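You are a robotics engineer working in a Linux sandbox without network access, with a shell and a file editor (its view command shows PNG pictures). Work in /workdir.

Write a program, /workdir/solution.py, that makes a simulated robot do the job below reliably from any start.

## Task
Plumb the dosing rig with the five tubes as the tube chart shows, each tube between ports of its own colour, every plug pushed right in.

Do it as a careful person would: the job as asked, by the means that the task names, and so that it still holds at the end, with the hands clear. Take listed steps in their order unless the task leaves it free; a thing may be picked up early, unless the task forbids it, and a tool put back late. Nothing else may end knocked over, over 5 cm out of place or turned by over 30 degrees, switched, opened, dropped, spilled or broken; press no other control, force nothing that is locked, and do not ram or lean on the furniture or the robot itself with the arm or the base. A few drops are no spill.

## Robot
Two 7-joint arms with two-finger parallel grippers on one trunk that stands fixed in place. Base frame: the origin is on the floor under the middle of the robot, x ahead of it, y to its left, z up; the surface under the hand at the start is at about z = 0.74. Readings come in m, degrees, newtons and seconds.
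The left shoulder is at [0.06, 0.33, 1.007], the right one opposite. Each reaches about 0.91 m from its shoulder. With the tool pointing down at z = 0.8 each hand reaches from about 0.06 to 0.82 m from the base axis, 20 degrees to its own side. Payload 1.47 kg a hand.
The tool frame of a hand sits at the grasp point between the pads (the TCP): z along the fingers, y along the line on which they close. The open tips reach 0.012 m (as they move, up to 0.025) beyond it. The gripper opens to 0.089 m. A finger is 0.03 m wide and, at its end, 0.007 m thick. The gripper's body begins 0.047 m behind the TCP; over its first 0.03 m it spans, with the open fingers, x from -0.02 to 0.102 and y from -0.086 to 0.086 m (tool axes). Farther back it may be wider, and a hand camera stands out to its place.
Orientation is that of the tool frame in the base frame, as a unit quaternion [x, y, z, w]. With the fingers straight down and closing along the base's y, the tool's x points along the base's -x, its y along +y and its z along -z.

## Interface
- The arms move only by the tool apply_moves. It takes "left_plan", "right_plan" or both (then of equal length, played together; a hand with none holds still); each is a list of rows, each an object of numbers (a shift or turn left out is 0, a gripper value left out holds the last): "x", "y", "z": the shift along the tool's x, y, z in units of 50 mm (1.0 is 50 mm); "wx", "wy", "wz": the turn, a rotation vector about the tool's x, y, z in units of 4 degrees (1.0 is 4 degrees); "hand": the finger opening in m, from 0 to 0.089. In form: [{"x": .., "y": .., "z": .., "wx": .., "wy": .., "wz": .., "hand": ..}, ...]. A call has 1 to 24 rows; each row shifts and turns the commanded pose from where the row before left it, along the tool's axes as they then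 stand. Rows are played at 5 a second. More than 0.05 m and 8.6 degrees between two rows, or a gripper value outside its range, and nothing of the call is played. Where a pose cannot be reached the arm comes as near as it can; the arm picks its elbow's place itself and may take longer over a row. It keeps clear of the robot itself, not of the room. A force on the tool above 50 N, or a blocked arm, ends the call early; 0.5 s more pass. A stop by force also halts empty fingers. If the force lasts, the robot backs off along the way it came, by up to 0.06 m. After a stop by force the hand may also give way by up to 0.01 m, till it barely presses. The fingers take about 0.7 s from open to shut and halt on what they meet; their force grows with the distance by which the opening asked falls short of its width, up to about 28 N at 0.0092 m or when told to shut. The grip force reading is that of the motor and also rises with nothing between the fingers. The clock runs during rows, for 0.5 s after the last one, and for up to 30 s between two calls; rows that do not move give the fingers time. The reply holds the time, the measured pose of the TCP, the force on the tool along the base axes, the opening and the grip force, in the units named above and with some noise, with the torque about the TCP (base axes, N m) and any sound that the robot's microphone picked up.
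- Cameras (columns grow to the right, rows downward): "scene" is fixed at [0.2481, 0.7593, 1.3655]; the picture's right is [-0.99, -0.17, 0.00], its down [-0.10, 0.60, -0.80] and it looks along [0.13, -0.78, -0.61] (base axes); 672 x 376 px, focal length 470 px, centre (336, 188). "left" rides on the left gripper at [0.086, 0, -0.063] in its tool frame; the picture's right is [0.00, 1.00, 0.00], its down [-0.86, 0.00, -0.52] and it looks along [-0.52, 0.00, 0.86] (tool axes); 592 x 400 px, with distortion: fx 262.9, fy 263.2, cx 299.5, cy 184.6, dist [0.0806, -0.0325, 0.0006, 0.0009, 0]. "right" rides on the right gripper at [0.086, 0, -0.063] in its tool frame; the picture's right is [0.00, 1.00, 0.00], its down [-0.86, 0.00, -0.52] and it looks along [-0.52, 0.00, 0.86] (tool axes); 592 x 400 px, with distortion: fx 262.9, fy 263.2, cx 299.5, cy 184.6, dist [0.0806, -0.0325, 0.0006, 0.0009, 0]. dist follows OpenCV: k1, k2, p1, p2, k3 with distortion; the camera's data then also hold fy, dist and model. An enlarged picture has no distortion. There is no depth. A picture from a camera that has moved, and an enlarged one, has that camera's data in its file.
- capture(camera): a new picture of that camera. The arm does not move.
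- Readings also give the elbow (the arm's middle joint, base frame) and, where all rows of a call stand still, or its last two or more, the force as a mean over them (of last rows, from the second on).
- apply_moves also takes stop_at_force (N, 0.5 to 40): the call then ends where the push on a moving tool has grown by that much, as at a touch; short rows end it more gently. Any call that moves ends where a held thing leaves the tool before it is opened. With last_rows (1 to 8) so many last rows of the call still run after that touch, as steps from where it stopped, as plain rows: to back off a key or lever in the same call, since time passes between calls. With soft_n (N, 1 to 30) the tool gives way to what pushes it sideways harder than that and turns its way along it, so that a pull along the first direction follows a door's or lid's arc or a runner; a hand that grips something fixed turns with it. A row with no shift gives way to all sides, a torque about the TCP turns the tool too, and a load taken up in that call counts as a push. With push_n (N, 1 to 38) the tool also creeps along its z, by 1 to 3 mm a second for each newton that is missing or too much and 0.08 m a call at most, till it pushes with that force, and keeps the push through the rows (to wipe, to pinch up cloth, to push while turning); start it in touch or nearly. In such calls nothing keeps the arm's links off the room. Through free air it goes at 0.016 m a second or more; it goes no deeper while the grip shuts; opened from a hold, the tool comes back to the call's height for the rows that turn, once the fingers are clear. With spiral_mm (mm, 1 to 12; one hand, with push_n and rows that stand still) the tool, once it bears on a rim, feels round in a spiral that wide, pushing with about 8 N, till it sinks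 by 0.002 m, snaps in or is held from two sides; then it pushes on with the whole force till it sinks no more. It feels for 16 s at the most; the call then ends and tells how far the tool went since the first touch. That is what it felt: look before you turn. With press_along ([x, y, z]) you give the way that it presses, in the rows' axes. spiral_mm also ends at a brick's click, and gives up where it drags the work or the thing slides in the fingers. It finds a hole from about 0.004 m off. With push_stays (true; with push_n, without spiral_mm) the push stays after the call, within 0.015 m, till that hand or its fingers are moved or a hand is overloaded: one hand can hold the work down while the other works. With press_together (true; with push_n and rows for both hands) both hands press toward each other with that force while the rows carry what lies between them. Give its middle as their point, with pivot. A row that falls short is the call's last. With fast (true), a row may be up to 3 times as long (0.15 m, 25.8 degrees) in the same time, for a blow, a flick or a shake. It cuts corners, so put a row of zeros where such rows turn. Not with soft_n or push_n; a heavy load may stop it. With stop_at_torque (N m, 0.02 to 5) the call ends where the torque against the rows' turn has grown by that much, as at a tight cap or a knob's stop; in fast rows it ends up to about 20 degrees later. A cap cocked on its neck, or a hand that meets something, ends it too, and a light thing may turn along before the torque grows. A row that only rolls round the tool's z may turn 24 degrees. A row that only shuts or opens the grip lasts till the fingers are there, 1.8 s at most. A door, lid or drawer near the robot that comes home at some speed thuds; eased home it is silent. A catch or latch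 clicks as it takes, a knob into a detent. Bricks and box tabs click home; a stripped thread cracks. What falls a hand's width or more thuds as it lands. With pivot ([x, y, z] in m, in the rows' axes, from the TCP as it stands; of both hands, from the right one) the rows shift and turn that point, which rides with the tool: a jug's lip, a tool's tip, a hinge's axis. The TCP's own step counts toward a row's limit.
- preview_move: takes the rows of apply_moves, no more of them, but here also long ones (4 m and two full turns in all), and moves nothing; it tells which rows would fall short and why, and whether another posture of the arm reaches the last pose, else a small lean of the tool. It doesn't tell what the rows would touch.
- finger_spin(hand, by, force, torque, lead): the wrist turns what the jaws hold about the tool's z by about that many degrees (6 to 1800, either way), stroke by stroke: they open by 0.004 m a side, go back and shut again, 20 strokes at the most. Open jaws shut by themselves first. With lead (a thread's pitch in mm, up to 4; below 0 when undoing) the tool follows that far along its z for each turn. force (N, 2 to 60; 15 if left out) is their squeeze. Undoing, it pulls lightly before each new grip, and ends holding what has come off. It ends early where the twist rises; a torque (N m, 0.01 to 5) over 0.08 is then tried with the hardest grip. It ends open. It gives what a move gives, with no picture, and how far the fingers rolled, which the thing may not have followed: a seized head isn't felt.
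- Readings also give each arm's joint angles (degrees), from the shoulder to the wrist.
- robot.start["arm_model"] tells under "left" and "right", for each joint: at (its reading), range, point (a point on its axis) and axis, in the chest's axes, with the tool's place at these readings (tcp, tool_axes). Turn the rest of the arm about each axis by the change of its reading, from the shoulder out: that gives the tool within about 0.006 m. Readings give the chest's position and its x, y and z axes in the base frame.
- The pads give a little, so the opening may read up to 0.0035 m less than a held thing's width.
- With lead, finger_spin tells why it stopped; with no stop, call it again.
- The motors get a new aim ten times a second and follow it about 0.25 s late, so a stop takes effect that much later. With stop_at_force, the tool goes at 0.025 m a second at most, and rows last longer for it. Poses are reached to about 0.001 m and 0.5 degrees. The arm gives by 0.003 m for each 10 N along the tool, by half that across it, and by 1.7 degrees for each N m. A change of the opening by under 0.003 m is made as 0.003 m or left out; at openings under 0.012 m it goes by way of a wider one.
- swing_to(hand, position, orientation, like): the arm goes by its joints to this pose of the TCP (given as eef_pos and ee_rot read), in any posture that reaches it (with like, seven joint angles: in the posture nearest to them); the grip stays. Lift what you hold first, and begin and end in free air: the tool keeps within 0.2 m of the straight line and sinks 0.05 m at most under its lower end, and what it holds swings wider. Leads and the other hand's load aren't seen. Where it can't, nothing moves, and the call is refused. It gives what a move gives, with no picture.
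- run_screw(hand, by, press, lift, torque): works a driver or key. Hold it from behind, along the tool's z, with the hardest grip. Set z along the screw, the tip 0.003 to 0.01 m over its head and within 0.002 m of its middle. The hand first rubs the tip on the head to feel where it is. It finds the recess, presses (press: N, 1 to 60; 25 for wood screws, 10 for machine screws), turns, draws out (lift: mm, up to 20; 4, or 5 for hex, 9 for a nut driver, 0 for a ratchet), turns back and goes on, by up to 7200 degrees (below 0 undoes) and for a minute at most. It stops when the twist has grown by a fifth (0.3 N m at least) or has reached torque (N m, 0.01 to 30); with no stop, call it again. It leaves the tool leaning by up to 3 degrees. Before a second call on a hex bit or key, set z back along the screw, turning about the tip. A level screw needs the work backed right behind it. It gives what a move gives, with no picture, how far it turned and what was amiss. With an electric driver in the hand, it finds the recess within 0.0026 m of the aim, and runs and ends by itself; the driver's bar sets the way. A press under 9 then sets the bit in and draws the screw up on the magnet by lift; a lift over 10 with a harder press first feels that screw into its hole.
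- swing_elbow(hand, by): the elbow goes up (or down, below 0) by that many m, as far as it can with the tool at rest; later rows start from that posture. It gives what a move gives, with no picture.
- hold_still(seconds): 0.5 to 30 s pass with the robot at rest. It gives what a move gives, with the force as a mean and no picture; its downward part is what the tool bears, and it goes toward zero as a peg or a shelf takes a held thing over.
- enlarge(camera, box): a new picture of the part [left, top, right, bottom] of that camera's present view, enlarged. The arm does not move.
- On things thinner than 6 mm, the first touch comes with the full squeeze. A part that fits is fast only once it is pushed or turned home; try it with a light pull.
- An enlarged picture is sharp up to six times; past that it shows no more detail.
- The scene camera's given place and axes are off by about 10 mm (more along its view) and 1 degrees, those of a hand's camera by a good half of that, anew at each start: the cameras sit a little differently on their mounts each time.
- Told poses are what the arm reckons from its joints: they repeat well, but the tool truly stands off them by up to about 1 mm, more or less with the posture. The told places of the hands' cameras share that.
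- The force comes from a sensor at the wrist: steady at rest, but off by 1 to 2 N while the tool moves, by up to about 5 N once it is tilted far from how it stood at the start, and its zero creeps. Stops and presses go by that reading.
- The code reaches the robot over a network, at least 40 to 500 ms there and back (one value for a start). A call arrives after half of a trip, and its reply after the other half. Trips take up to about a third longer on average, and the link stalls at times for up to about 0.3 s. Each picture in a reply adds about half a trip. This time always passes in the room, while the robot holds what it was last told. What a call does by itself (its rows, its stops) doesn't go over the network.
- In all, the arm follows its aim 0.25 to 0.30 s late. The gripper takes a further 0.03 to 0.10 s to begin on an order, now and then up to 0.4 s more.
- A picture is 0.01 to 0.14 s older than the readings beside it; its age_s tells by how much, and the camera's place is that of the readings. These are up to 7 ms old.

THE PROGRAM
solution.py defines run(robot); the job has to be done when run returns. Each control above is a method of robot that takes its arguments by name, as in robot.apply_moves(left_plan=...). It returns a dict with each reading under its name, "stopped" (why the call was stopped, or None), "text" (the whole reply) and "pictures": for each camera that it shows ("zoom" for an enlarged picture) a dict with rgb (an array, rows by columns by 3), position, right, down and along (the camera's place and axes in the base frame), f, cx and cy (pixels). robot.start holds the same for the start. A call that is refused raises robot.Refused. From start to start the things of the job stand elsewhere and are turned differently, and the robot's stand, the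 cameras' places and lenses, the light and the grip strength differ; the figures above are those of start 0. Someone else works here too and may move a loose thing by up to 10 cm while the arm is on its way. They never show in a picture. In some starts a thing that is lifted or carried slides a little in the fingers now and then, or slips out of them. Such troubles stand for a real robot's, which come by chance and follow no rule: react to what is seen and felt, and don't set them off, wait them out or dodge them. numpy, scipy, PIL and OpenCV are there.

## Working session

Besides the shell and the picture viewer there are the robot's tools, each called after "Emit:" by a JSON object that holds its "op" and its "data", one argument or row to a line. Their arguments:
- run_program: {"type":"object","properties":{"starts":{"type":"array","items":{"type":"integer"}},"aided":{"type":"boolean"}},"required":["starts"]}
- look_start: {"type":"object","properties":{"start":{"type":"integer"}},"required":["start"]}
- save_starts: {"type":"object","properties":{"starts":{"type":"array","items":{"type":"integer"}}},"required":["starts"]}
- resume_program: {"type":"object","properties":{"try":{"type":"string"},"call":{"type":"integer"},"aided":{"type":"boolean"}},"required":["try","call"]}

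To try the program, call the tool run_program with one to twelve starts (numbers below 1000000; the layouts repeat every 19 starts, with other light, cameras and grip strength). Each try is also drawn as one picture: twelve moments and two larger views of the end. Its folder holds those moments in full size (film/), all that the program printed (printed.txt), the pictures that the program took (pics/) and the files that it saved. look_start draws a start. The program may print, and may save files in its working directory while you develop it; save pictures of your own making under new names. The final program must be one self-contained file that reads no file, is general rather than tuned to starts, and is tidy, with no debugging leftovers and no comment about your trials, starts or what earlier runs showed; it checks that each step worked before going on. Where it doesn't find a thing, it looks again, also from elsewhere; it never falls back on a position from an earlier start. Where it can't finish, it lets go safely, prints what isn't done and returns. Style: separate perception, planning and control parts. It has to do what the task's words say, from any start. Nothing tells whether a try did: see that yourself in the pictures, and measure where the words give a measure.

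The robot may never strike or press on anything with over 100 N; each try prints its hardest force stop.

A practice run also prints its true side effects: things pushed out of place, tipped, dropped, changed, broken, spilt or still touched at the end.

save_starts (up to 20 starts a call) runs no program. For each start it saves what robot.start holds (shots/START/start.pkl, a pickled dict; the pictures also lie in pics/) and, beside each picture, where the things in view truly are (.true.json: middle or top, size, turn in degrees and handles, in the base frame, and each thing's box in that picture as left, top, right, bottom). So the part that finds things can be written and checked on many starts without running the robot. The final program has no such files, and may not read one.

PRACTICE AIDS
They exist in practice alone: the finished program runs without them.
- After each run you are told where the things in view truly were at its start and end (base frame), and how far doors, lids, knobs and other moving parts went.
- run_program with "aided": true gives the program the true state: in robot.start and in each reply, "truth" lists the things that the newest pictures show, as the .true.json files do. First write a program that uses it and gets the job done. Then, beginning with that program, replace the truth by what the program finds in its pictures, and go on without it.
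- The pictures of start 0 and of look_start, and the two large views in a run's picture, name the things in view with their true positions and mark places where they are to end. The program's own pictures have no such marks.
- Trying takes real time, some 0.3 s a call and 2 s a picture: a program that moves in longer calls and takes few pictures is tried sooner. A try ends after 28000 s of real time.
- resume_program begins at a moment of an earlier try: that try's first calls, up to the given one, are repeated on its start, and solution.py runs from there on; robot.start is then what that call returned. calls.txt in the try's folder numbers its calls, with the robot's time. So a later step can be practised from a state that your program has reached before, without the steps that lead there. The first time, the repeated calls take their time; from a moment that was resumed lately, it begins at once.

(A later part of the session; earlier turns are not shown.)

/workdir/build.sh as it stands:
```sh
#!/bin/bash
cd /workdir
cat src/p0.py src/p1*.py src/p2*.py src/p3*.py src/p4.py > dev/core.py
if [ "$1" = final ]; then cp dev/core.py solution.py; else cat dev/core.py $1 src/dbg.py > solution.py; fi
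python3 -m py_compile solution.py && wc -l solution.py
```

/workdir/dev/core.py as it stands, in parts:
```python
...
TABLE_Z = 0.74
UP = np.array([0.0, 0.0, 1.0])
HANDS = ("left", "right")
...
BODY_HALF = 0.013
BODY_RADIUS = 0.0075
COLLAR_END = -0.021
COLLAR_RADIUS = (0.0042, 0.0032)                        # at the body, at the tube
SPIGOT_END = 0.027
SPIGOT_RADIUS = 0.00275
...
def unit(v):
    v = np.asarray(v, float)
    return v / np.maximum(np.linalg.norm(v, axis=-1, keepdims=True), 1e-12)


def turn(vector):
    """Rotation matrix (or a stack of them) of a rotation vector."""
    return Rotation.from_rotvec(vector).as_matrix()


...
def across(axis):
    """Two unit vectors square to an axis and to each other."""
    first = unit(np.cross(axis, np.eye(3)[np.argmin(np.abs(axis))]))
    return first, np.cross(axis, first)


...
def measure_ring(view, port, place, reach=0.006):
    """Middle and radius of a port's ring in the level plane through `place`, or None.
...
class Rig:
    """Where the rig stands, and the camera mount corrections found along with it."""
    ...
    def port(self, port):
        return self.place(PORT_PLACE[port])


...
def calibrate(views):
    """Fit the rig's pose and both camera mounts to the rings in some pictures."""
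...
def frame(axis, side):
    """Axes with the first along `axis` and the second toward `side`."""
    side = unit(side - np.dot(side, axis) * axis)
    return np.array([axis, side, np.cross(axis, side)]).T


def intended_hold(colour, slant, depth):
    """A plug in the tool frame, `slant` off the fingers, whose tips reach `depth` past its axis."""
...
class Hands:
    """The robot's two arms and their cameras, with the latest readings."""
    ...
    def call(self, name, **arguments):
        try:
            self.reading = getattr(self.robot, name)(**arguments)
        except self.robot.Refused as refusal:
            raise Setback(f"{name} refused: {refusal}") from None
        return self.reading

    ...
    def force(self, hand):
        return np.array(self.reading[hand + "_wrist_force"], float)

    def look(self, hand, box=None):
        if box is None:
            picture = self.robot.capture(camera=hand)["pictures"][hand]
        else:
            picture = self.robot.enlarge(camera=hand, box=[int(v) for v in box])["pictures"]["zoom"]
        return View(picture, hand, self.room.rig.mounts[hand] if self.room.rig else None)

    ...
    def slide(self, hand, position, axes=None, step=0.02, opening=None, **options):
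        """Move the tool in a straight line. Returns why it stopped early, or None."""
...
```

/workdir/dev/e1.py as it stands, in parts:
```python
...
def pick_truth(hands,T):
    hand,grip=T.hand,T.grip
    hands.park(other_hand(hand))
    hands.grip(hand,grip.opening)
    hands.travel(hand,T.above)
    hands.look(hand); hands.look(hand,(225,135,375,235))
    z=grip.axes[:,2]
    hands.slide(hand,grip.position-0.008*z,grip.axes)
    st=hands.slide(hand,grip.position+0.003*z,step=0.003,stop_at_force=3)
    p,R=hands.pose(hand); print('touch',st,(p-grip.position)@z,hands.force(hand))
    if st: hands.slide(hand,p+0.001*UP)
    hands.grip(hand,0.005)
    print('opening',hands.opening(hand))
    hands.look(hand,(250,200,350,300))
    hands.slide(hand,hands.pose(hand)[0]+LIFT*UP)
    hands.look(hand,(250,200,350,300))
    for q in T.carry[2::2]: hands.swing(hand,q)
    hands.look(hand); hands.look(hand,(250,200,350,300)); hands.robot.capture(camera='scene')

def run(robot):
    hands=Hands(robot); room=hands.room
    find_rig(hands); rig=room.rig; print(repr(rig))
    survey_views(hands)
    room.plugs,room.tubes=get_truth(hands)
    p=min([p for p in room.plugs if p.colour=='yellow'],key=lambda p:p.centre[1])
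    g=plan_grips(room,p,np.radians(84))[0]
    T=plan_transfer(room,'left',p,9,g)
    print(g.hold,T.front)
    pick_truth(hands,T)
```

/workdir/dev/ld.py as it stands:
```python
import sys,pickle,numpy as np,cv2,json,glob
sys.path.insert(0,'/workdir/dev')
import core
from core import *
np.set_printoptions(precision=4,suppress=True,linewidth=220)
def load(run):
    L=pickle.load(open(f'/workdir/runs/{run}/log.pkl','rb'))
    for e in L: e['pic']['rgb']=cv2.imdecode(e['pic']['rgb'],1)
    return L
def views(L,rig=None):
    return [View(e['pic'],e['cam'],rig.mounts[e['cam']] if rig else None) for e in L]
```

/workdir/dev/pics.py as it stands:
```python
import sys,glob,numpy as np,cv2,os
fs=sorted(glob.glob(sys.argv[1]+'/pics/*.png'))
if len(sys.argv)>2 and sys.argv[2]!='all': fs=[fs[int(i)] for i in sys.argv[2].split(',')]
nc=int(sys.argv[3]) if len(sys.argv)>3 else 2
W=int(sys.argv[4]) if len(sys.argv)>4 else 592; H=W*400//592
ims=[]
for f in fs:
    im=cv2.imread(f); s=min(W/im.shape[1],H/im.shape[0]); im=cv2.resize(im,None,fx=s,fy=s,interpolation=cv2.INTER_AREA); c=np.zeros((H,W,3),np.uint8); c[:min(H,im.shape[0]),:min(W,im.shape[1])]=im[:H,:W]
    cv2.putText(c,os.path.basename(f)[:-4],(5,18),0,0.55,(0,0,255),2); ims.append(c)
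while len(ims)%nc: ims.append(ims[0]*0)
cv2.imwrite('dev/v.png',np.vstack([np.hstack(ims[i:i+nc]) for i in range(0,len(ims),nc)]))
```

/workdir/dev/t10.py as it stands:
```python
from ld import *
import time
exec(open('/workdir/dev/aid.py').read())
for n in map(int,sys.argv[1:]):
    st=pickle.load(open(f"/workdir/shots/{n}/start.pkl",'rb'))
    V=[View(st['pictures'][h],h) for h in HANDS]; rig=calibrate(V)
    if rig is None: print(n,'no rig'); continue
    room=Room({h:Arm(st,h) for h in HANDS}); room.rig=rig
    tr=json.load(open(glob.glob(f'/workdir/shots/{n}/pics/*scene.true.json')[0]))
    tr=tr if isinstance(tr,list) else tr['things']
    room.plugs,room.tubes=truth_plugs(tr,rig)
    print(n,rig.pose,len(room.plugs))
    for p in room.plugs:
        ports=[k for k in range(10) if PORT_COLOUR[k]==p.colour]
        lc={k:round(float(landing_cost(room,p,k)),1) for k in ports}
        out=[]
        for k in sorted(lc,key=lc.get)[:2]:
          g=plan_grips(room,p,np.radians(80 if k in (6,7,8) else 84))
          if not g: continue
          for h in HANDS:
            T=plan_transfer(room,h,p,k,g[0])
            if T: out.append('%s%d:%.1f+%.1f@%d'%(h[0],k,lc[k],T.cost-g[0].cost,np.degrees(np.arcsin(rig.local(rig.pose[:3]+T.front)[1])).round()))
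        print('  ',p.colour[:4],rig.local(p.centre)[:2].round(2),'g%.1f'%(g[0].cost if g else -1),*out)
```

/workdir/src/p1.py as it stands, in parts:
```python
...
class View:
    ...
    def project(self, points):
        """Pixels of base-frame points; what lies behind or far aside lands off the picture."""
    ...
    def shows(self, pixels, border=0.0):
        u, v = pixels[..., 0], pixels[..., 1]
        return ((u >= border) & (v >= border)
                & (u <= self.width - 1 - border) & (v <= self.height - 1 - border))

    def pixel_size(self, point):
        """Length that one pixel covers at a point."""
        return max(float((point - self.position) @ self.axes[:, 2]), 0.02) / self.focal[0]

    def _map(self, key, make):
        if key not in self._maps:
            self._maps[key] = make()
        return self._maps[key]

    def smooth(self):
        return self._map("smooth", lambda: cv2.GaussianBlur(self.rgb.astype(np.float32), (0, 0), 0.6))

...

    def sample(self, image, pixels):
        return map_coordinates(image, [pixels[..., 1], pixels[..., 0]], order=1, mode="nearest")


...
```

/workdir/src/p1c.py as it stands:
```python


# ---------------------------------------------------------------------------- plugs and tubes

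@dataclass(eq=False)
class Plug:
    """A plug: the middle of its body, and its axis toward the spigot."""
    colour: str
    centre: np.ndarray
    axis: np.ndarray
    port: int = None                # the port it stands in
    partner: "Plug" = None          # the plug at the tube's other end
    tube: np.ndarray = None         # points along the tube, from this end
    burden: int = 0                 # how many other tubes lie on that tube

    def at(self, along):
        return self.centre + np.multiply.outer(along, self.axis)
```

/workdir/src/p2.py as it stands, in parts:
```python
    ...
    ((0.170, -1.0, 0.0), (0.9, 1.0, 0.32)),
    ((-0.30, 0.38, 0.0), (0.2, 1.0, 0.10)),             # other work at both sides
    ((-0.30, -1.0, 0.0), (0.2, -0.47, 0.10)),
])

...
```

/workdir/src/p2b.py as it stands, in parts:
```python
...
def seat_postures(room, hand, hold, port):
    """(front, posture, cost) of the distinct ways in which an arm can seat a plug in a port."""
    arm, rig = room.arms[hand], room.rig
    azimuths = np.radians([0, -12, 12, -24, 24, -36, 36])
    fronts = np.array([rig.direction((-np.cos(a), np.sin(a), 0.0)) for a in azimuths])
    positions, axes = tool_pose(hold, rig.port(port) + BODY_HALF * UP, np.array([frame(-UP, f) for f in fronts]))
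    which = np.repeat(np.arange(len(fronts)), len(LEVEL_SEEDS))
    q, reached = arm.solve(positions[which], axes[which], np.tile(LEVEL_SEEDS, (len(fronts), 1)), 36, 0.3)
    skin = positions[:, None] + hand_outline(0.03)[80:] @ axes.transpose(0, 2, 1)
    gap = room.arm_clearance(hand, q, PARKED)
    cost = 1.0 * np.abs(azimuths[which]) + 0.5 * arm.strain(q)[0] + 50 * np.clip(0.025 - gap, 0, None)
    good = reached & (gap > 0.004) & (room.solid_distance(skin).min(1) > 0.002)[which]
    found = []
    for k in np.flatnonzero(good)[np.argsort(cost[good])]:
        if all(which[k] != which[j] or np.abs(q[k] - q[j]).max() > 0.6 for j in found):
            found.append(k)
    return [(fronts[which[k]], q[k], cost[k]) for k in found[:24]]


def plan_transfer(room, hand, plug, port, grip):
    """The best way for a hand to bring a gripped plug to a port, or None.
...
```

View /workdir/dev/v.png

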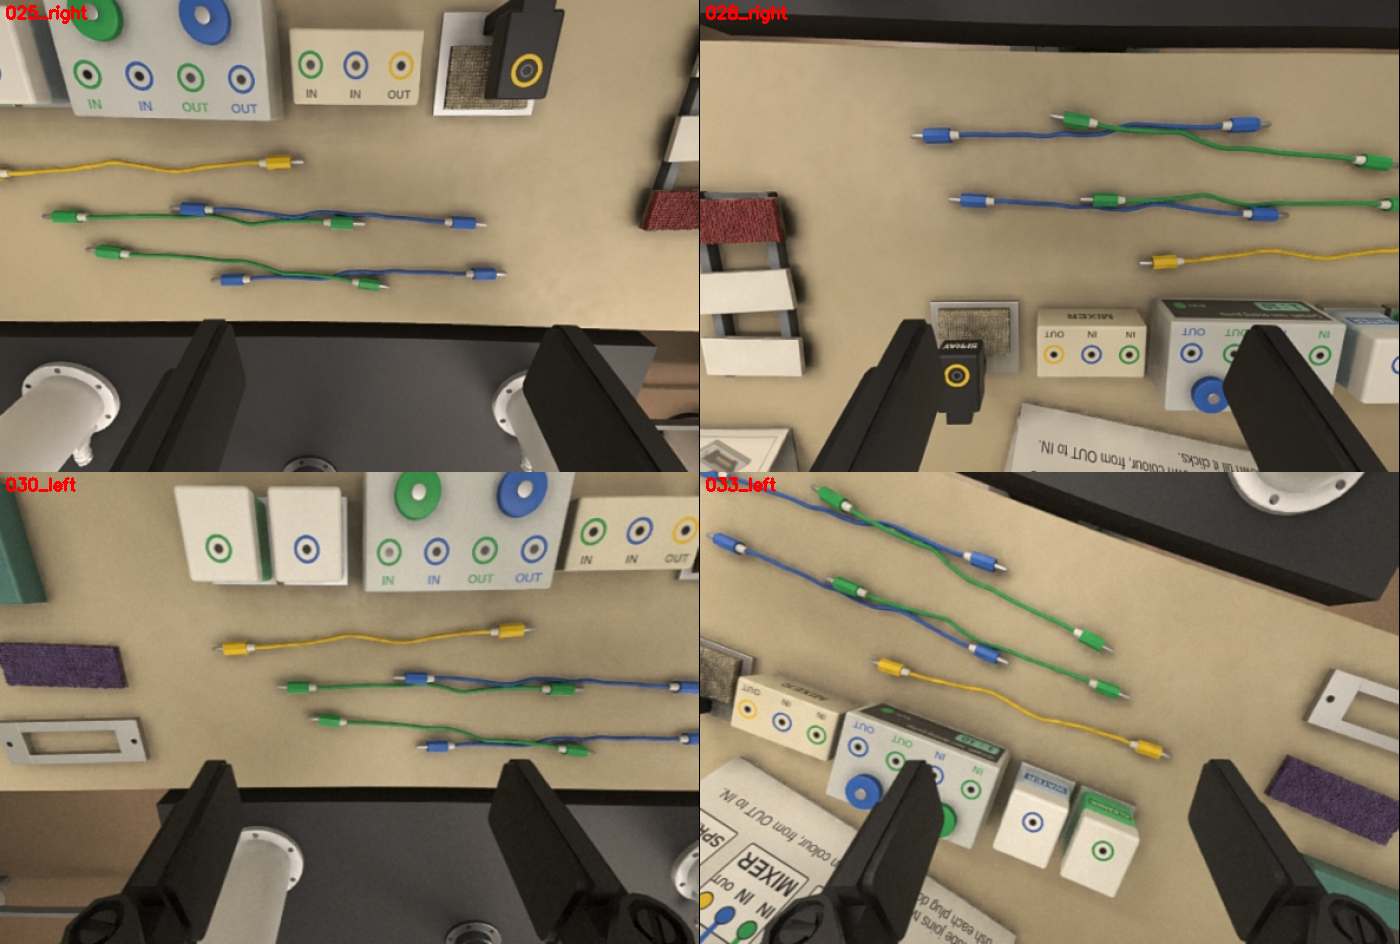

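```bash
cd /workdir; python3 - <<'E'
s=open('src/p2.py').read()
s=s.replace('''    ((-0.30, 0.38, 0.0), (0.2, 1.0, 0.10)),             # other work at both sides
    ((-0.30, -1.0, 0.0), (0.2, -0.47, 0.10)),
''','''    ((-0.28, 0.355, 0.0), (0.2, 1.0, 0.025)),           # other work at both sides
    ((-0.07, 0.38, 0.0), (0.2, 1.0, 0.10)),
    ((-0.28, 0.52, 0.0), (0.2, 1.0, 0.10)),
    ((-0.28, -1.0, 0.0), (0.2, -0.46, 0.04)),
    ((-0.28, -1.0, 0.0), (0.2, -0.59, 0.10)),
''')
open('src/p2.py','w').write(s)
s=open('src/p2b.py').read()
s=s.replace("[0, -12, 12, -24, 24, -36, 36]","[0, -12, 12, -24, 24, -36, 36, -50, 50]")
open('src/p2b.py','w').write(s)
s=open('dev/e1.py').read()
s=s.replace("T=plan_transfer(room,'left',p,9,g)","T=min([t for t in (plan_transfer(room,h,p,9,g) for h in HANDS) if t],key=lambda t:t.cost)")
s=s.replace("hands.look(hand); hands.look(hand,(250,200,350,300)); hands","hands.look(hand); hands.look(hand,(225,210,375,360)); hands")
open('dev/e1.py','w').write(s)
E
cat dev/aid.py dev/e1.py > dev/x.py; ./build.sh dev/x.py; cd dev; python3 t10.py 6 12
```

```text
1034 solution.py
6 [ 0.4784 -0.0514  0.7399  0.0061] 10
   gree [-0.24  0.27] g0.3 l0:0.2+2.6@-12 l4:2.0+1.5@0 r4:2.0+2.1@36
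   gree [-0.23 -0.04] g4.0 r6:0.2+3.8@-36 l2:0.3+1.3@-36 r2:0.3+0.9@0
   blue [-0.2   0.09] g0.7 l1:0.0+1.0@0 r1:0.0+1.4@12 l5:0.4+0.6@0 r5:0.4+1.5@50
   blue [-0.2  -0.22] g0.3 r7:0.1+3.7@-36 l3:1.3+1.9@-24 r3:1.3+1.9@0
   gree [-0.14  0.3 ] g0.3 l0:0.2+2.2@-50 r0:0.2+1.3@-12 l4:4.2+1.1@0 r4:4.2+1.1@50
   gree [-0.07 -0.01] g3.4 l2:0.0+1.2@-36 r2:0.0+0.8@0 r6:0.0+2.3@-36
   blue [-0.13  0.1 ] g1.7 l1:0.0+0.9@0 r1:0.0+1.0@12 l5:0.3+0.6@0 r5:0.3+1.3@50
   blue [-0.12 -0.22] g0.3 r7:0.0+2.6@-36 l3:1.0+1.1@-36 r3:1.0+2.6@-50
   yell [-0.08  0.12] g4.1 l8:4.5+0.5@12 r8:4.5+2.3@0 l9:10.9+0.8@24 r9:10.9+1.8@24
   yell [-0.05 -0.19] g2.8 r9:0.5+1.8@-50 r8:3.6+2.5@-24
12 [0.4781 0.1446 0.7399 0.0086] 10
   gree [-0.22  0.28] g0.3 l0:0.3+7.1@12 l4:2.5+3.7@-36
   gree [-0.25 -0.03] g0.3 l6:0.1+2.2@-36 r6:0.1+0.4@0 l2:0.2+2.4@-50 r2:0.2+0.2@0
   blue [-0.2  -0.05] g0.3 l1:0.0+1.9@-36 l5:0.0+0.9@0 r5:0.0+0.7@12
   blue [-0.16 -0.36] g0.3 l7:0.9+0.9@-24 r7:0.9+1.1@0 l3:3.4+1.3@-50 r3:3.4+1.0@0
   gree [-0.13  0.18] g0.3 l0:0.0+3.3@50 l4:0.6+2.9@50
   gree [-0.14 -0.14] g3.5 l6:0.0+1.1@-36 r6:0.0+0.4@0 l2:0.7+1.5@-50 r2:0.7+0.3@0
   blue [-0.12  0.08] g4.4 l1:0.0+3.4@24 l5:0.1+2.6@50 r5:0.1+1.2@12
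   blue [-0.13 -0.23] g0.3 l7:0.0+1.1@-36 r7:0.0+0.7@0 l3:1.2+1.4@-50 r3:1.2+0.6@0
   yell [-0.09  0.22] g0.8 l8:3.2+3.4@0 r8:3.2+1.4@36 l9:8.7+0.9@0
   yell [-0.08 -0.1 ] g0.8 l9:0.2+1.1@0 r9:0.2+1.2@12 l8:3.3+1.0@-24 r8:3.3+0.7@0
```

Emit:
{"op": "run_program", "data": {
  "starts": [0],
  "aided": true
}}

```text
start 0: the program ran to its end; ended at 77 s after 45 calls; force stops 0; side effects: do yellow tube4 b is still touched; picture: runs/013_start0/film.png
truly, at the start (base frame, m): green tube middle [0.272, 0.068, 0.744]; green tube plug middle [0.291, 0.224, 0.747], turned -7.0 degrees; green tube plug middle [0.25, -0.087, 0.748], turned -175.0 degrees; blue tube middle [0.26, -0.07, 0.743]; blue tube plug middle [0.254, 0.087, 0.747], turned 173.0 degrees; blue tube plug middle [0.268, -0.227, 0.747], turned 22.0 degrees; green tube middle [0.332, 0.103, 0.743]; green tube plug middle [0.334, 0.26, 0.747], turned 178.0 degrees; green tube plug middle [0.331, -0.054, 0.747], turned 1.0 degrees; blue tube middle [0.339, -0.037, 0.743]; blue tube plug middle [0.346, 0.12, 0.747], turned 173.0 degrees; blue tube plug middle [0.333, -0.194, 0.747], turned 4.0 degrees; yellow tube middle [0.391, 0.171, 0.743]; yellow tube plug middle [0.382, 0.328, 0.747], turned 177.0 degrees; yellow tube plug middle [0.401, 0.014, 0.747], turned 8.0 degrees; purple carpet specimen middle [0.36, 0.525, 0.745], turned -92.0 degrees
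truly, at the end (base frame, m): green tube middle [0.272, 0.068, 0.744]; green tube plug middle [0.291, 0.224, 0.747], turned -7.0 degrees; green tube plug middle [0.25, -0.087, 0.748], turned -175.0 degrees; blue tube middle [0.26, -0.07, 0.743]; blue tube plug middle [0.254, 0.087, 0.747], turned 173.0 degrees; blue tube plug middle [0.268, -0.227, 0.747], turned 22.0 degrees; green tube middle [0.332, 0.103, 0.743]; green tube plug middle [0.334, 0.26, 0.747], turned 178.0 degrees; green tube plug middle [0.331, -0.054, 0.747], turned 1.0 degrees; blue tube middle [0.339, -0.037, 0.743]; blue tube plug middle [0.346, 0.12, 0.747], turned 173.0 degrees; blue tube plug middle [0.333, -0.194, 0.747], turned 4.0 degrees; yellow tube middle [0.479, -0.105, 0.876]; yellow tube plug middle [0.449, -0.017, 0.761], turned 20.0 degrees; yellow tube plug middle [0.481, -0.194, 0.877], turned 158.0 degrees; white felt pad middle [0.43, -0.43, 0.755], turned -87.0 degrees
Rig(pose=array([0.4775, 0.0954, 0.74  , 0.0048]), mounts={'left': array([-0.0043,  0.0009, -0.0013,  0.0053,  0.0004,  0.0002]), 'right': array([-0.0093, -0.0062,  0.0104, -0.0018, -0.0038, -0.0164])})
Plug(colour='yellow', centre=array([-0.0059,  0.    ,  0.0215]), axis=array([-0.9945,  0.    ,  0.1045]), port=None, partner=None, tube=None, burden=0) [-0.9155  0.4023  0.    ]
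touch None 0.002427582498685599 [-0.5  0.6  1.2]
opening 0.0148
calls 45 wall 61 cpu 5
```

```bash
cd /workdir; tail -19 runs/013_start0/trace.txt | cut -c1-220; python3 dev/pics.py runs/013_start0 15,16,17,18,19,20,21 2 700
```

```text
27 swing_to left t 55.1 w36+2.1 [0.0594, 0.6499, 1.0381] q [-85, -5, -5, 110, 0, 105, -143] F [-0.6, 0.4, -0.2] o 0.0887 {} []
28 apply_moves right t 56.4 w38+0.6 [0.348, -0.1028, 1.0015] q [43, -8, -12, 119, 10, 85, -151] F [0.1, 0.2, 0.1] o 0.0355 {} []
29 swing_to right t 59.6 w39+1.6 [0.399, 0.0277, 0.8214] q [33, 19, 16, 118, -13, 48, -40] F [-0.1, 0.2, -0.2] o 0.0355 {} []
30 capture {'camera': 'right'} view 12
31 enlarge {'camera': 'right', 'box': [225, 135, 375, 235]} view 13
32 apply_moves right t 61.8 w42+0.7 [0.3999, 0.0229, 0.7767] q [33, 24, 15, 120, -16, 42, -39] F [0.1, 0.4, 0.0] o 0.0355 {} []
33 apply_moves right t 63.6 w42+0.9 [0.4, 0.0219, 0.7653] q [33, 25, 14, 120, -17, 40, -38] F [-0.5, 0.6, 1.2] o 0.0355 {'stop_at_force': 3} []
34 apply_moves right t 65.0 w43+1.0 [0.4003, 0.0224, 0.766] q [33, 25, 14, 120, -17, 40, -38] F [-1.1, 0.4, 4.0] o 0.0148 {} []
35 enlarge {'camera': 'right', 'box': [250, 200, 350, 300]} view 14
36 apply_moves right t 66.7 w45+1.4 [0.3999, 0.0217, 0.7894] q [33, 22, 15, 120, -15, 44, -39] F [0.0, 0.1, -0.3] o 0.0148 {} []
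37 enlarge {'camera': 'right', 'box': [250, 200, 350, 300]} view 15
38 swing_to right t 68.7 w47+2.0 [0.3802, -0.0002, 0.8237] q [28, 6, 21, 140, -52, 26, -1] F [0.0, 0.3, -0.4] o 0.0148 {} []
39 swing_to right t 70.9 w49+2.4 [0.3809, -0.0504, 0.8515] q [20, -6, 26, 153, -112, 24, 63] F [-0.1, 0.2, -0.4] o 0.0148 {} []
40 swing_to right t 72.8 w51+2.6 [0.3991, -0.1098, 0.872] q [11, -11, 39, 166, -136, 51, 111] F [0.0, 0.3, -0.8] o 0.0148 {} []
41 swing_to right t 74.6 w54+2.3 [0.4286, -0.1603, 0.8837] q [-4, 11, 55, 167, -128, 91, 137] F [0.0, 0.3, -0.8] o 0.0148 {} []
42 swing_to right t 76.2 w56+2.1 [0.4641, -0.1864, 0.8851] q [-28, 45, 77, 155, -124, 118, 149] F [0.1, 0.5, -0.6] o 0.0148 {} []
43 capture {'camera': 'right'} view 16
44 enlarge {'camera': 'right', 'box': [225, 210, 375, 360]} view 17
45 capture {'camera': 'scene'} view 18
```

View /workdir/dev/v.png

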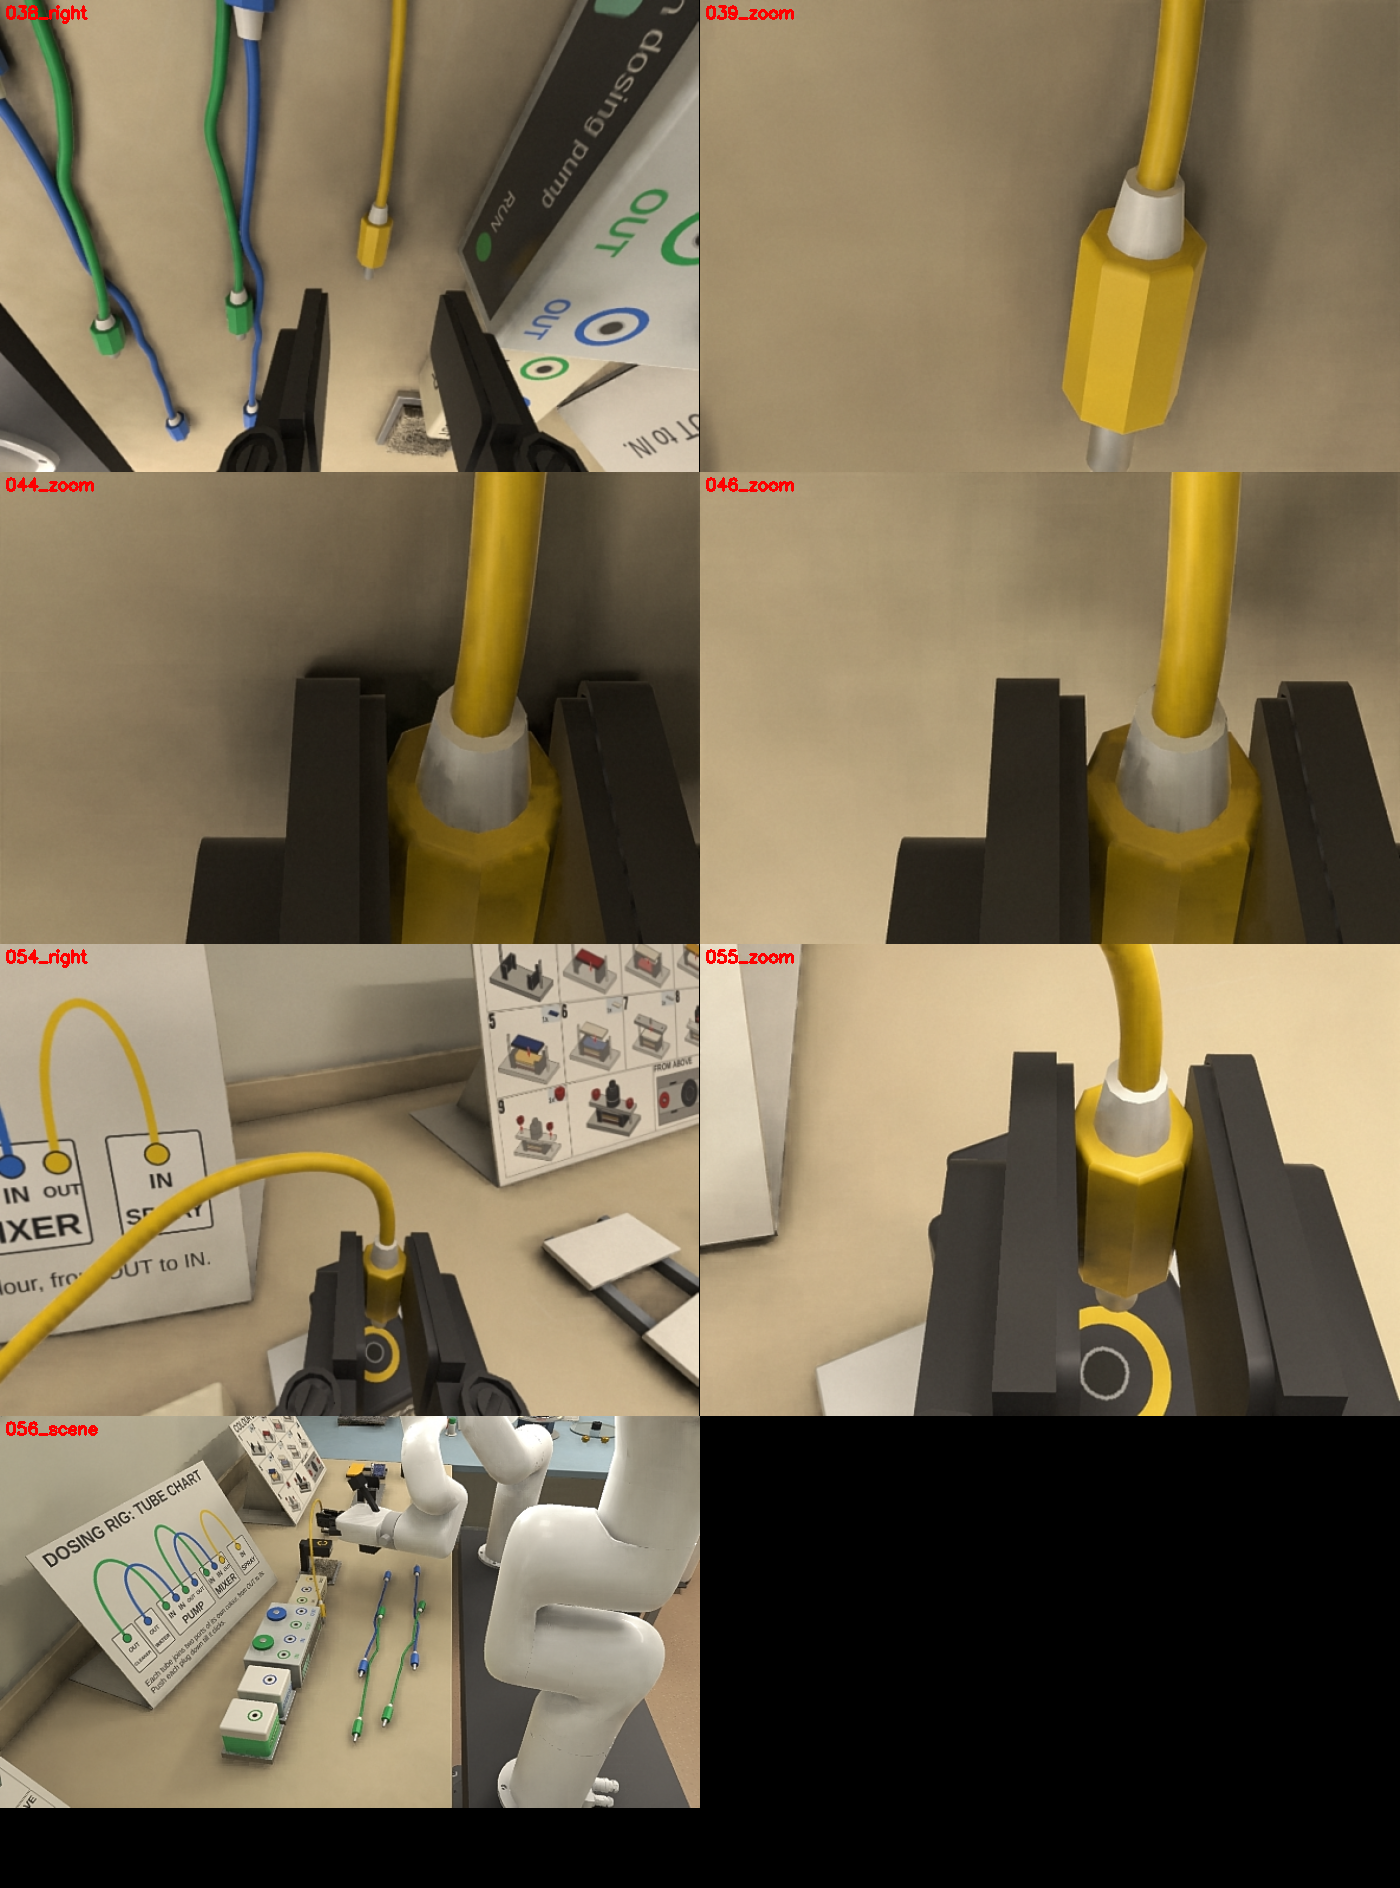

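```bash
cd /workdir; cat >> src/p1c.py <<'E'


def outline_points(eye, centres, axes, grown):
    """Points round the outlines of plug bodies, grown by some length, as an eye sees them."""
    sight = unit(eye - centres)
    lateral = unit(np.cross(axes, sight))
    facing = np.cross(lateral, axes)
    toward_nose = np.sign(np.sum(axes * sight, 1))[:, None]
    half, radius = BODY_HALF + grown, 0.96 * BODY_RADIUS + grown
    side = np.linspace(-0.010, 0.010, 5)
    arc = np.array([-1.15, -0.8, -0.45, 0.45, 0.8, 1.15])
    along = np.r_[side, side, np.full(6, half), np.full(6, -half)]
    aside = radius * np.r_[np.ones(5), -np.ones(5), np.sin(arc), np.sin(arc)]
    ahead = radius * np.r_[np.zeros(10), -np.cos(arc), np.cos(arc)] * toward_nose
    return (centres[:, None] + along[:, None] * axes[:, None] + aside[:, None] * lateral[:, None]
            + ahead[..., None] * facing[:, None])


def plug_match(view, colour, centres, axes, band):
    """How well a picture shows plugs at some poses: near 1 for a good fit, 0 for none."""
    tint = view.solid_tint(colour)

    def tint_at(points):
        return view.sample(tint, view.project(points))

    inner, outer = (outline_points(view.position, centres, axes, grown) for grown in (-band, band))
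    edge = (tint_at(inner) - tint_at(outer)).mean(1)
    collar, tube, spigot = (tint_at(centres[:, None] + np.array(along)[:, None] * axes[:, None]).mean(1)
                            for along in ((-0.0175, -0.019), (-0.027, -0.031), (0.023, 0.027, 0.031)))
    core = tint_at(centres[:, None] + np.array([-0.005, 0.0, 0.005])[:, None] * axes[:, None]).min(1)
    match = 0.8 * edge + 0.2 * (tube - spigot) - 0.15 * collar - 0.3 * (1 - core)
    return np.clip(match, 0, None) * view.shows(view.project(centres), 4)


def search_plug(views, plug, shift, tilt, rounds=8, count=160):
    """The best-matching pose near a guess and its mean match; `shift` and `tilt` are spreads."""
    random = np.random.default_rng(0)
    centres, axes = plug.centre[None], plug.axis[None]
    for step in range(rounds):
        scale = 0.7 ** step
        parents = random.integers(len(centres), size=count)
        centres = np.vstack([centres, centres[parents] + scale * random.normal(size=(count, 3)) @ shift])
        axes = unit(np.vstack([axes, axes[parents] + scale * random.normal(size=(count, 3)) @ tilt]))
        band = max(0.0012, 0.003 * scale)
        match = np.mean([plug_match(view, plug.colour, centres, axes, band) for view in views], 0)
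        match -= 40 * np.clip(lowest_allowed(axes) - centres[:, 2], 0, 0.01) * (centres[:, 2] > TABLE_Z)
        keep = np.argsort(-match)[:10]
        centres, axes, match = centres[keep], axes[keep], match[keep]
    return Plug(plug.colour, centres[:4].mean(0), unit(axes[:4].mean(0))), float(match[0])


def lowest_allowed(axes):
    """Height of the middle of a plug that rests on the bench with its axis so."""
    dip, level = -axes[..., 2], np.hypot(axes[..., 0], axes[..., 1])
    return TABLE_Z - 0.001 + np.maximum(SPIGOT_END * dip + SPIGOT_RADIUS * level,
                                        BODY_HALF * np.abs(dip) + BODY_RADIUS * level)


def plug_edges(eye):
    """The edges of a plug that an eye sees, as points and tangents, all in the plug's frame."""
    angles = np.arange(9) * np.pi / 4
    corners = BODY_RADIUS * np.c_[np.zeros(9), np.cos(angles), np.sin(angles)]
    middles = (corners[:-1] + corners[1:]) / 2
    lit = np.sum((eye - middles) * middles, 1) > 0
    nose = np.array([1.0, 0.0, 0.0])
    lines = [(corners[k] - BODY_HALF * nose, corners[k] + BODY_HALF * nose, 6)
             for k in range(8) if lit[k] or lit[k - 1]]
    for end in (-BODY_HALF, BODY_HALF):
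        lines += [(corners[k] + end * nose, corners[k + 1] + end * nose, 4)
                  for k in range(8) if lit[k] or eye[0] / end > 1]
    facing = np.arctan2(eye[2], eye[1])

    def rim(along, radius, angle):
        return np.array([along, radius * np.cos(facing + angle), radius * np.sin(facing + angle)])

    for angle in (-np.pi / 2, np.pi / 2):
        lines.append((rim(-BODY_HALF, COLLAR_RADIUS[0], angle), rim(COLLAR_END, COLLAR_RADIUS[1], angle), 4))
        lines.append((rim(BODY_HALF, SPIGOT_RADIUS, angle), rim(SPIGOT_END, SPIGOT_RADIUS, angle), 6))
    for along, radius in ((-BODY_HALF, COLLAR_RADIUS[0]), (SPIGOT_END, SPIGOT_RADIUS)):
        lines += [(rim(along, radius, a - 0.12), rim(along, radius, a + 0.12), 1) for a in np.linspace(-1.2, 1.2, 9)]
    points = np.array([a + (b - a) * (k + 0.5) / n for a, b, n in lines for k in range(n)])
    tangents = unit([b - a for a, b, n in lines for _ in range(n)])

    sight = points[:, None] + unit(eye - points)[:, None] * np.arange(0.001, 0.04, 0.001)[:, None]
    girth = np.interp(sight[..., 0], (COLLAR_END, -BODY_HALF, -BODY_HALF + 1e-4, BODY_HALF, BODY_HALF + 1e-4, SPIGOT_END),
                      (*COLLAR_RADIUS[::-1], 0.0068, 0.0068, SPIGOT_RADIUS, SPIGOT_RADIUS), left=0.003, right=0.0)
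    seen = (np.linalg.norm(sight[..., 1:], axis=-1) > girth - 0.0004).all(1)
    return points[seen], tangents[seen]


def nearest_edges(view, pixels, normals, reach):
    """Offset along each normal to the most telling edge within reach, and its strength."""
    offsets = np.arange(-reach - 1.0, reach + 1.01, 0.5)
    places = pixels[:, None] + offsets[:, None] * normals[:, None]
    tangents = normals[:, None, ::-1] * [1, -1]
    profile = sum(np.stack([view.sample(view.smooth()[..., c], places + d * tangents) for c in range(3)], -1)
                  for d in (-1.5, 0.0, 1.5)) / 3
    slope = np.linalg.norm(profile[:, 2:] - profile[:, :-2], axis=-1)
    offsets = offsets[1:-1]
    peaks = (slope[:, 1:-1] >= slope[:, :-2]) & (slope[:, 1:-1] >= slope[:, 2:])
    appeal = peaks * np.sqrt(slope[:, 1:-1]) * np.exp(-(offsets[1:-1] / reach) ** 2)
    rows, best = np.arange(len(pixels)), np.argmax(appeal, 1) + 1
    left, top, right = (slope[rows, best + k] for k in (-1, 0, 1))
    found = offsets[best] + 0.25 * (right - left) / np.maximum(2 * top - left - right, 1e-6)
    return found, top / (top + 8.0) * (appeal.max(1) > 0) * view.shows(pixels, reach + 2)


def fit_plug(views, plug, prior=None):
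    """Refine a plug's pose on its edges in close pictures. Returns it and the share of edges met.

    `prior` maps a centre and an axis to further errors, in standard deviations.
    """
    base = np.array([plug.axis, *across(plug.axis)]).T

    def pose(x):
        return plug.centre + x[:3], turn(base[:, 1:] @ x[3:5]) @ base @ turn([x[5], 0.0, 0.0])

    def errors(x, targets):
        centre, axes = pose(x)
        parts = [np.sum((view.project(centre + points @ axes.T) - pixels) * normals, 1) * weights
                 for view, points, pixels, normals, weights in targets]
        return np.concatenate(parts + [x[:3] / 0.004, x[3:5] / 0.15] + ([prior(centre, axes[:, 0])] if prior else []))

    def find_targets(x, reach):
        centre, axes = pose(x)
        targets, support = [], []
        for view in views:
            size = view.pixel_size(centre)
            points, tangents = plug_edges((view.position - centre) @ axes)
            pixels, ahead = (view.project(centre + p @ axes.T) for p in (points, points + 1e-4 * tangents))
            normals = unit(ahead - pixels)[:, ::-1] * [1, -1]
            offsets, strength = nearest_edges(view, pixels, normals, max(2.0, reach / size))
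            targets.append((view, points, pixels + offsets[:, None] * normals, normals, strength * size / (0.25 * reach)))
            support.append(strength * np.exp(-(offsets * size / 0.0002) ** 2))
        return targets, np.concatenate(support).mean()

    best = None
    for roll in np.arange(4) * np.pi / 16:
        x = np.r_[np.zeros(5), roll]
        for reach in (0.0012, 0.0008, 0.0005, 0.0004):
            x = least_squares(errors, x, args=(find_targets(x, reach)[0],), loss="cauchy", max_nfev=6,
                              x_scale=[0.001] * 3 + [0.05] * 3).x
        support = find_targets(x, 0.0004)[1]
        if best is None or support > best[0]:
            best = support, x
    centre, axes = pose(best[1])
    found = Plug(plug.colour, centre, axes[:, 0]); found.frame = axes
    return found, float(best[0])
E
python3 - <<'E'
s=open('/workdir/src/p1.py').read()
s=s.replace('''    def sample(self''','''    def solid_tint(self, colour):
        """The tint pressed into 0 (not that colour) to 1 (plainly that colour)."""
        return self._map(("solid", colour), lambda: np.clip((self.tint(colour) - 0.15) / 0.6, 0, 1))

    def sample(self''')
open('/workdir/src/p1.py','w').write(s)
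E
./build.sh dev/x.py; cat >> dev/ld.py <<'E'
def draw_plug(v,p,img=None,S=2,col=(255,0,255)):
    if img is None: img=cv2.resize(v.rgb[:,:,::-1],None,fx=S,fy=S,interpolation=cv2.INTER_CUBIC)
    F=getattr(p,'frame',None)
    if F is None: F=np.array([p.axis,*across(p.axis)]).T
    pts,_=plug_edges((v.position-p.centre)@F)
    for u in v.project(p.centre+pts@F.T): cv2.circle(img,tuple(np.round((u+0.5)*S-0.5).astype(int)),1,col,-1)
    return img
def tool(e):
    h=e['cam']; return np.array(e['read'][h+'_eef_pos']),Rotation.from_quat(e['read'][h+'_ee_rot']).as_matrix()
E
cat > dev/t13.py <<'E'
from ld import *
import time
L=load('013_start0'); rig=calibrate(views(L[:8])); V=views(L[:18],rig)
ims=[]
for i in (13,14,15,17):
    v=V[i]; p,R=tool(L[i]); print(v.rgb.shape,v.focal)
    hold=intended_hold('yellow',np.radians(84),0.0062)
    g=Plug('yellow',p+R@hold.centre+(R[:,2]*0.055 if i==13 else 0),R@hold.axis)
    t=time.time()
    c,m=search_plug([v],g,np.diag([0.002,0.001,0.002])@R.T,np.diag([0.0,0.02,0.06])@R.T)
    f,s=fit_plug([v],c)
    print(i,'%.2f %.2f'%(m,s),(c.centre-p)@R*1000,c.axis@R,(f.centre-p)@R*1000,f.axis@R,'%.2fs'%(time.time()-t),f.centre)
    im=draw_plug(v,f); u=v.project(f.centre)*2; x0=int(np.clip(u[0]-250,0,im.shape[1]-500)); ims.append(im[:,x0:x0+500][:1000])
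print([t for t in L[18]['truth'] if 'yellow' in t['name']])
H=min(i.shape[0] for i in ims)
cv2.imwrite('v.png',np.hstack([i[:H] for i in ims]))
E
cd dev; python3 t13.py
```

```text
1186 solution.py
(399, 592, 3) [1044.3 1044.3]
13 0.89 0.48 [-3.3545  0.2874 74.8192] [-0.9894 -0.0393  0.1397] [-2.2068  0.4461 74.4846] [-0.9886 -0.069   0.1339] 0.12s [0.4007 0.0179 0.7476]
(399, 592, 3) [1067.6 1067.6]
14 0.50 0.20 [-0.0186  1.2017 14.7193] [-0.9965  0.0209  0.0814] [ 1.0579  2.3162 14.4039] [-0.991   0.1277  0.04  ] 0.13s [0.4027 0.0223 0.7516]
(399, 592, 3) [1067.6 1067.6]
15 0.50 0.19 [-0.9596  1.0558 15.2676] [-0.9964  0.0183  0.0831] [-2.4811  1.5791 19.6779] [-0.9629  0.0582  0.2634] 0.13s [0.4021 0.0174 0.7701]
(399, 592, 3) [723.3 723.3]
17 0.68 0.42 [-5.1477  2.1912 19.0642] [-0.9911  0.0671  0.1148] [-6.7623  1.3848 20.5604] [-0.994   0.0451  0.0993] 0.12s [ 0.4816 -0.1957  0.8762]
[{'name': 'yellow tube', 'centre': [0.479, -0.105, 0.876], 'corners': [[0.454, -0.028, 0.779], [0.482, -0.194, 0.904], [0.483, -0.193, 0.915], [0.454, -0.028, 0.779]], 'top_z': 0.932}, {'name': 'yellow tube plug', 'centre': [0.449, -0.017, 0.761], 'size': [0.015, 0.015, 0.048], 'yaw': 20.0, 'tilt': 34, 'foot_top_z': [0.736, 0.785]}, {'name': 'yellow tube plug', 'centre': [0.481, -0.194, 0.877], 'size': [0.015, 0.015, 0.048], 'yaw': 158.0, 'tilt': 0, 'foot_top_z': [0.853, 0.901]}]
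```

View /workdir/dev/v.png

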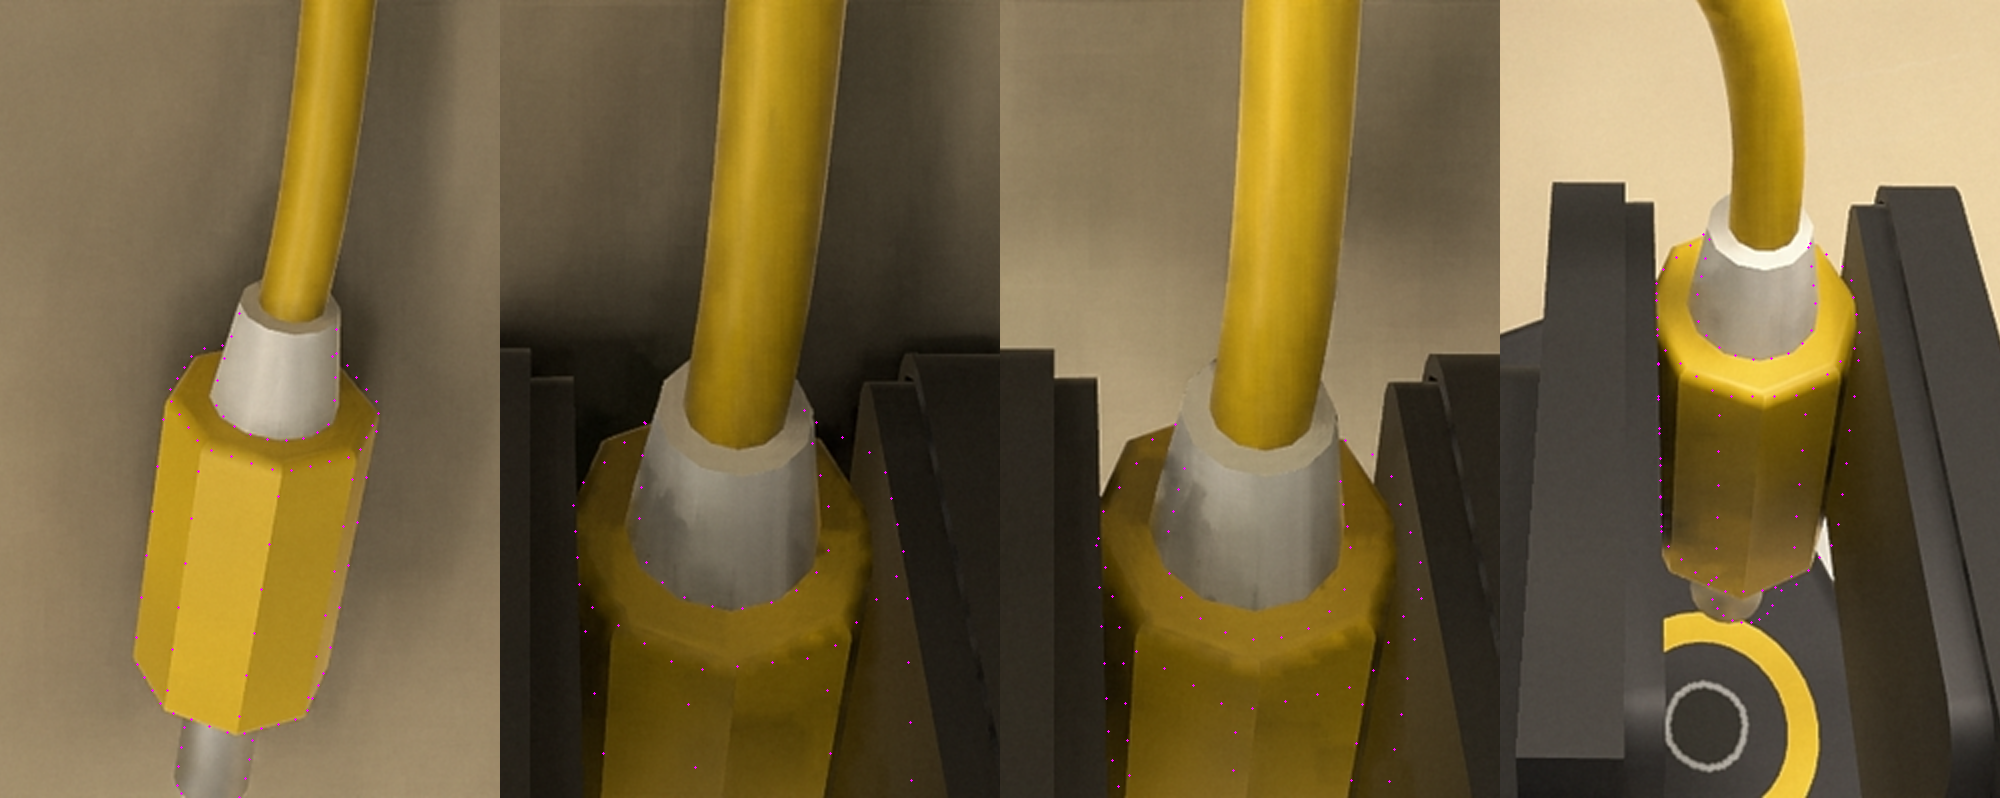

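```bash
cd /workdir; cat >> dev/t13.py <<'E'
v=V[17]; r=measure_ring(v,9,rig.port(9),0.004); print(r, rig.port(9))
r=measure_ring(V[16],9,rig.port(9),0.004); print(r)
print(p,R)
E
(cd dev; python3 t13.py | tail -6); cat > dev/e3.py <<'E'

from numpy import array
def run(robot):
    hands=Hands(robot) if 'arm_model' in robot.start else None
    print(robot.start.keys())
    hands.room.rig=rig=Rig(pose=array([0.4775, 0.0954, 0.74  , 0.0048]), mounts={'left': array([-0.0043,  0.0009, -0.0013,  0.0053,  0.0004,  0.0002]), 'right': array([-0.0093, -0.0062,  0.0104, -0.0018, -0.0038, -0.0164])})
    h='right'
    hands.call('hold_still',seconds=0.5)
    p0,R=hands.pose(h); fw=unit(R[:,2]*[1,1,0]); lat=np.cross(UP,fw)
    base=p0-0.022*UP
    hands.slide(h,base,R); hands.look(h,(255,215,405,365))
    def probe(a,b):
        q=base+a*fw+b*lat
        hands.slide(h,q,R)
        st=hands.slide(h,q-0.012*UP,R,step=0.002,stop_at_force=3)
        p,_=hands.pose(h); d=p-p0
        print('aim %.1f %.1f'%(a*1e3,b*1e3),'at',np.round([d@fw*1e3,d@lat*1e3,d[2]*1e3],1),bool(st),hands.force(h))
        hands.look(h,(255,215,405,365))
        hands.slide(h,p*[1,1,0]+base*[0,0,1],R)
    for a,b in [(0,0),(0.002,0),(0.004,0),(-0.002,0),(-0.004,0),(0,0.002),(0,-0.002),(0,0.004),(0,-0.004)]: probe(a,b)
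E
./build.sh dev/e3.py; tail -4 runs/013_start0/calls.txt
```

```text
[{'name': 'yellow tube', 'centre': [0.479, -0.105, 0.876], 'corners': [[0.454, -0.028, 0.779], [0.482, -0.194, 0.904], [0.483, -0.193, 0.915], [0.454, -0.028, 0.779]], 'top_z': 0.932}, {'name': 'yellow tube plug', 'centre': [0.449, -0.017, 0.761], 'size': [0.015, 0.015, 0.048], 'yaw': 20.0, 'tilt': 34, 'foot_top_z': [0.736, 0.785]}, {'name': 'yellow tube plug', 'centre': [0.481, -0.194, 0.877], 'size': [0.015, 0.015, 0.048], 'yaw': 158.0, 'tilt': 0, 'foot_top_z': [0.853, 0.901]}]
None [ 0.4831 -0.1946  0.8219]
(array([ 0.4819, -0.1952,  0.8219]), np.float64(0.009419003238486455), np.float64(0.6458333333333334))
[ 0.4641 -0.1864  0.8851] [[ 0.0951 -0.4058  0.909 ]
 [-0.0418 -0.914  -0.4036]
 [ 0.9946  0.0004 -0.1038]]
1143 solution.py
42 76.2 s swing_to
43 76.4 s capture
44 76.8 s enlarge
45 77.1 s capture
```

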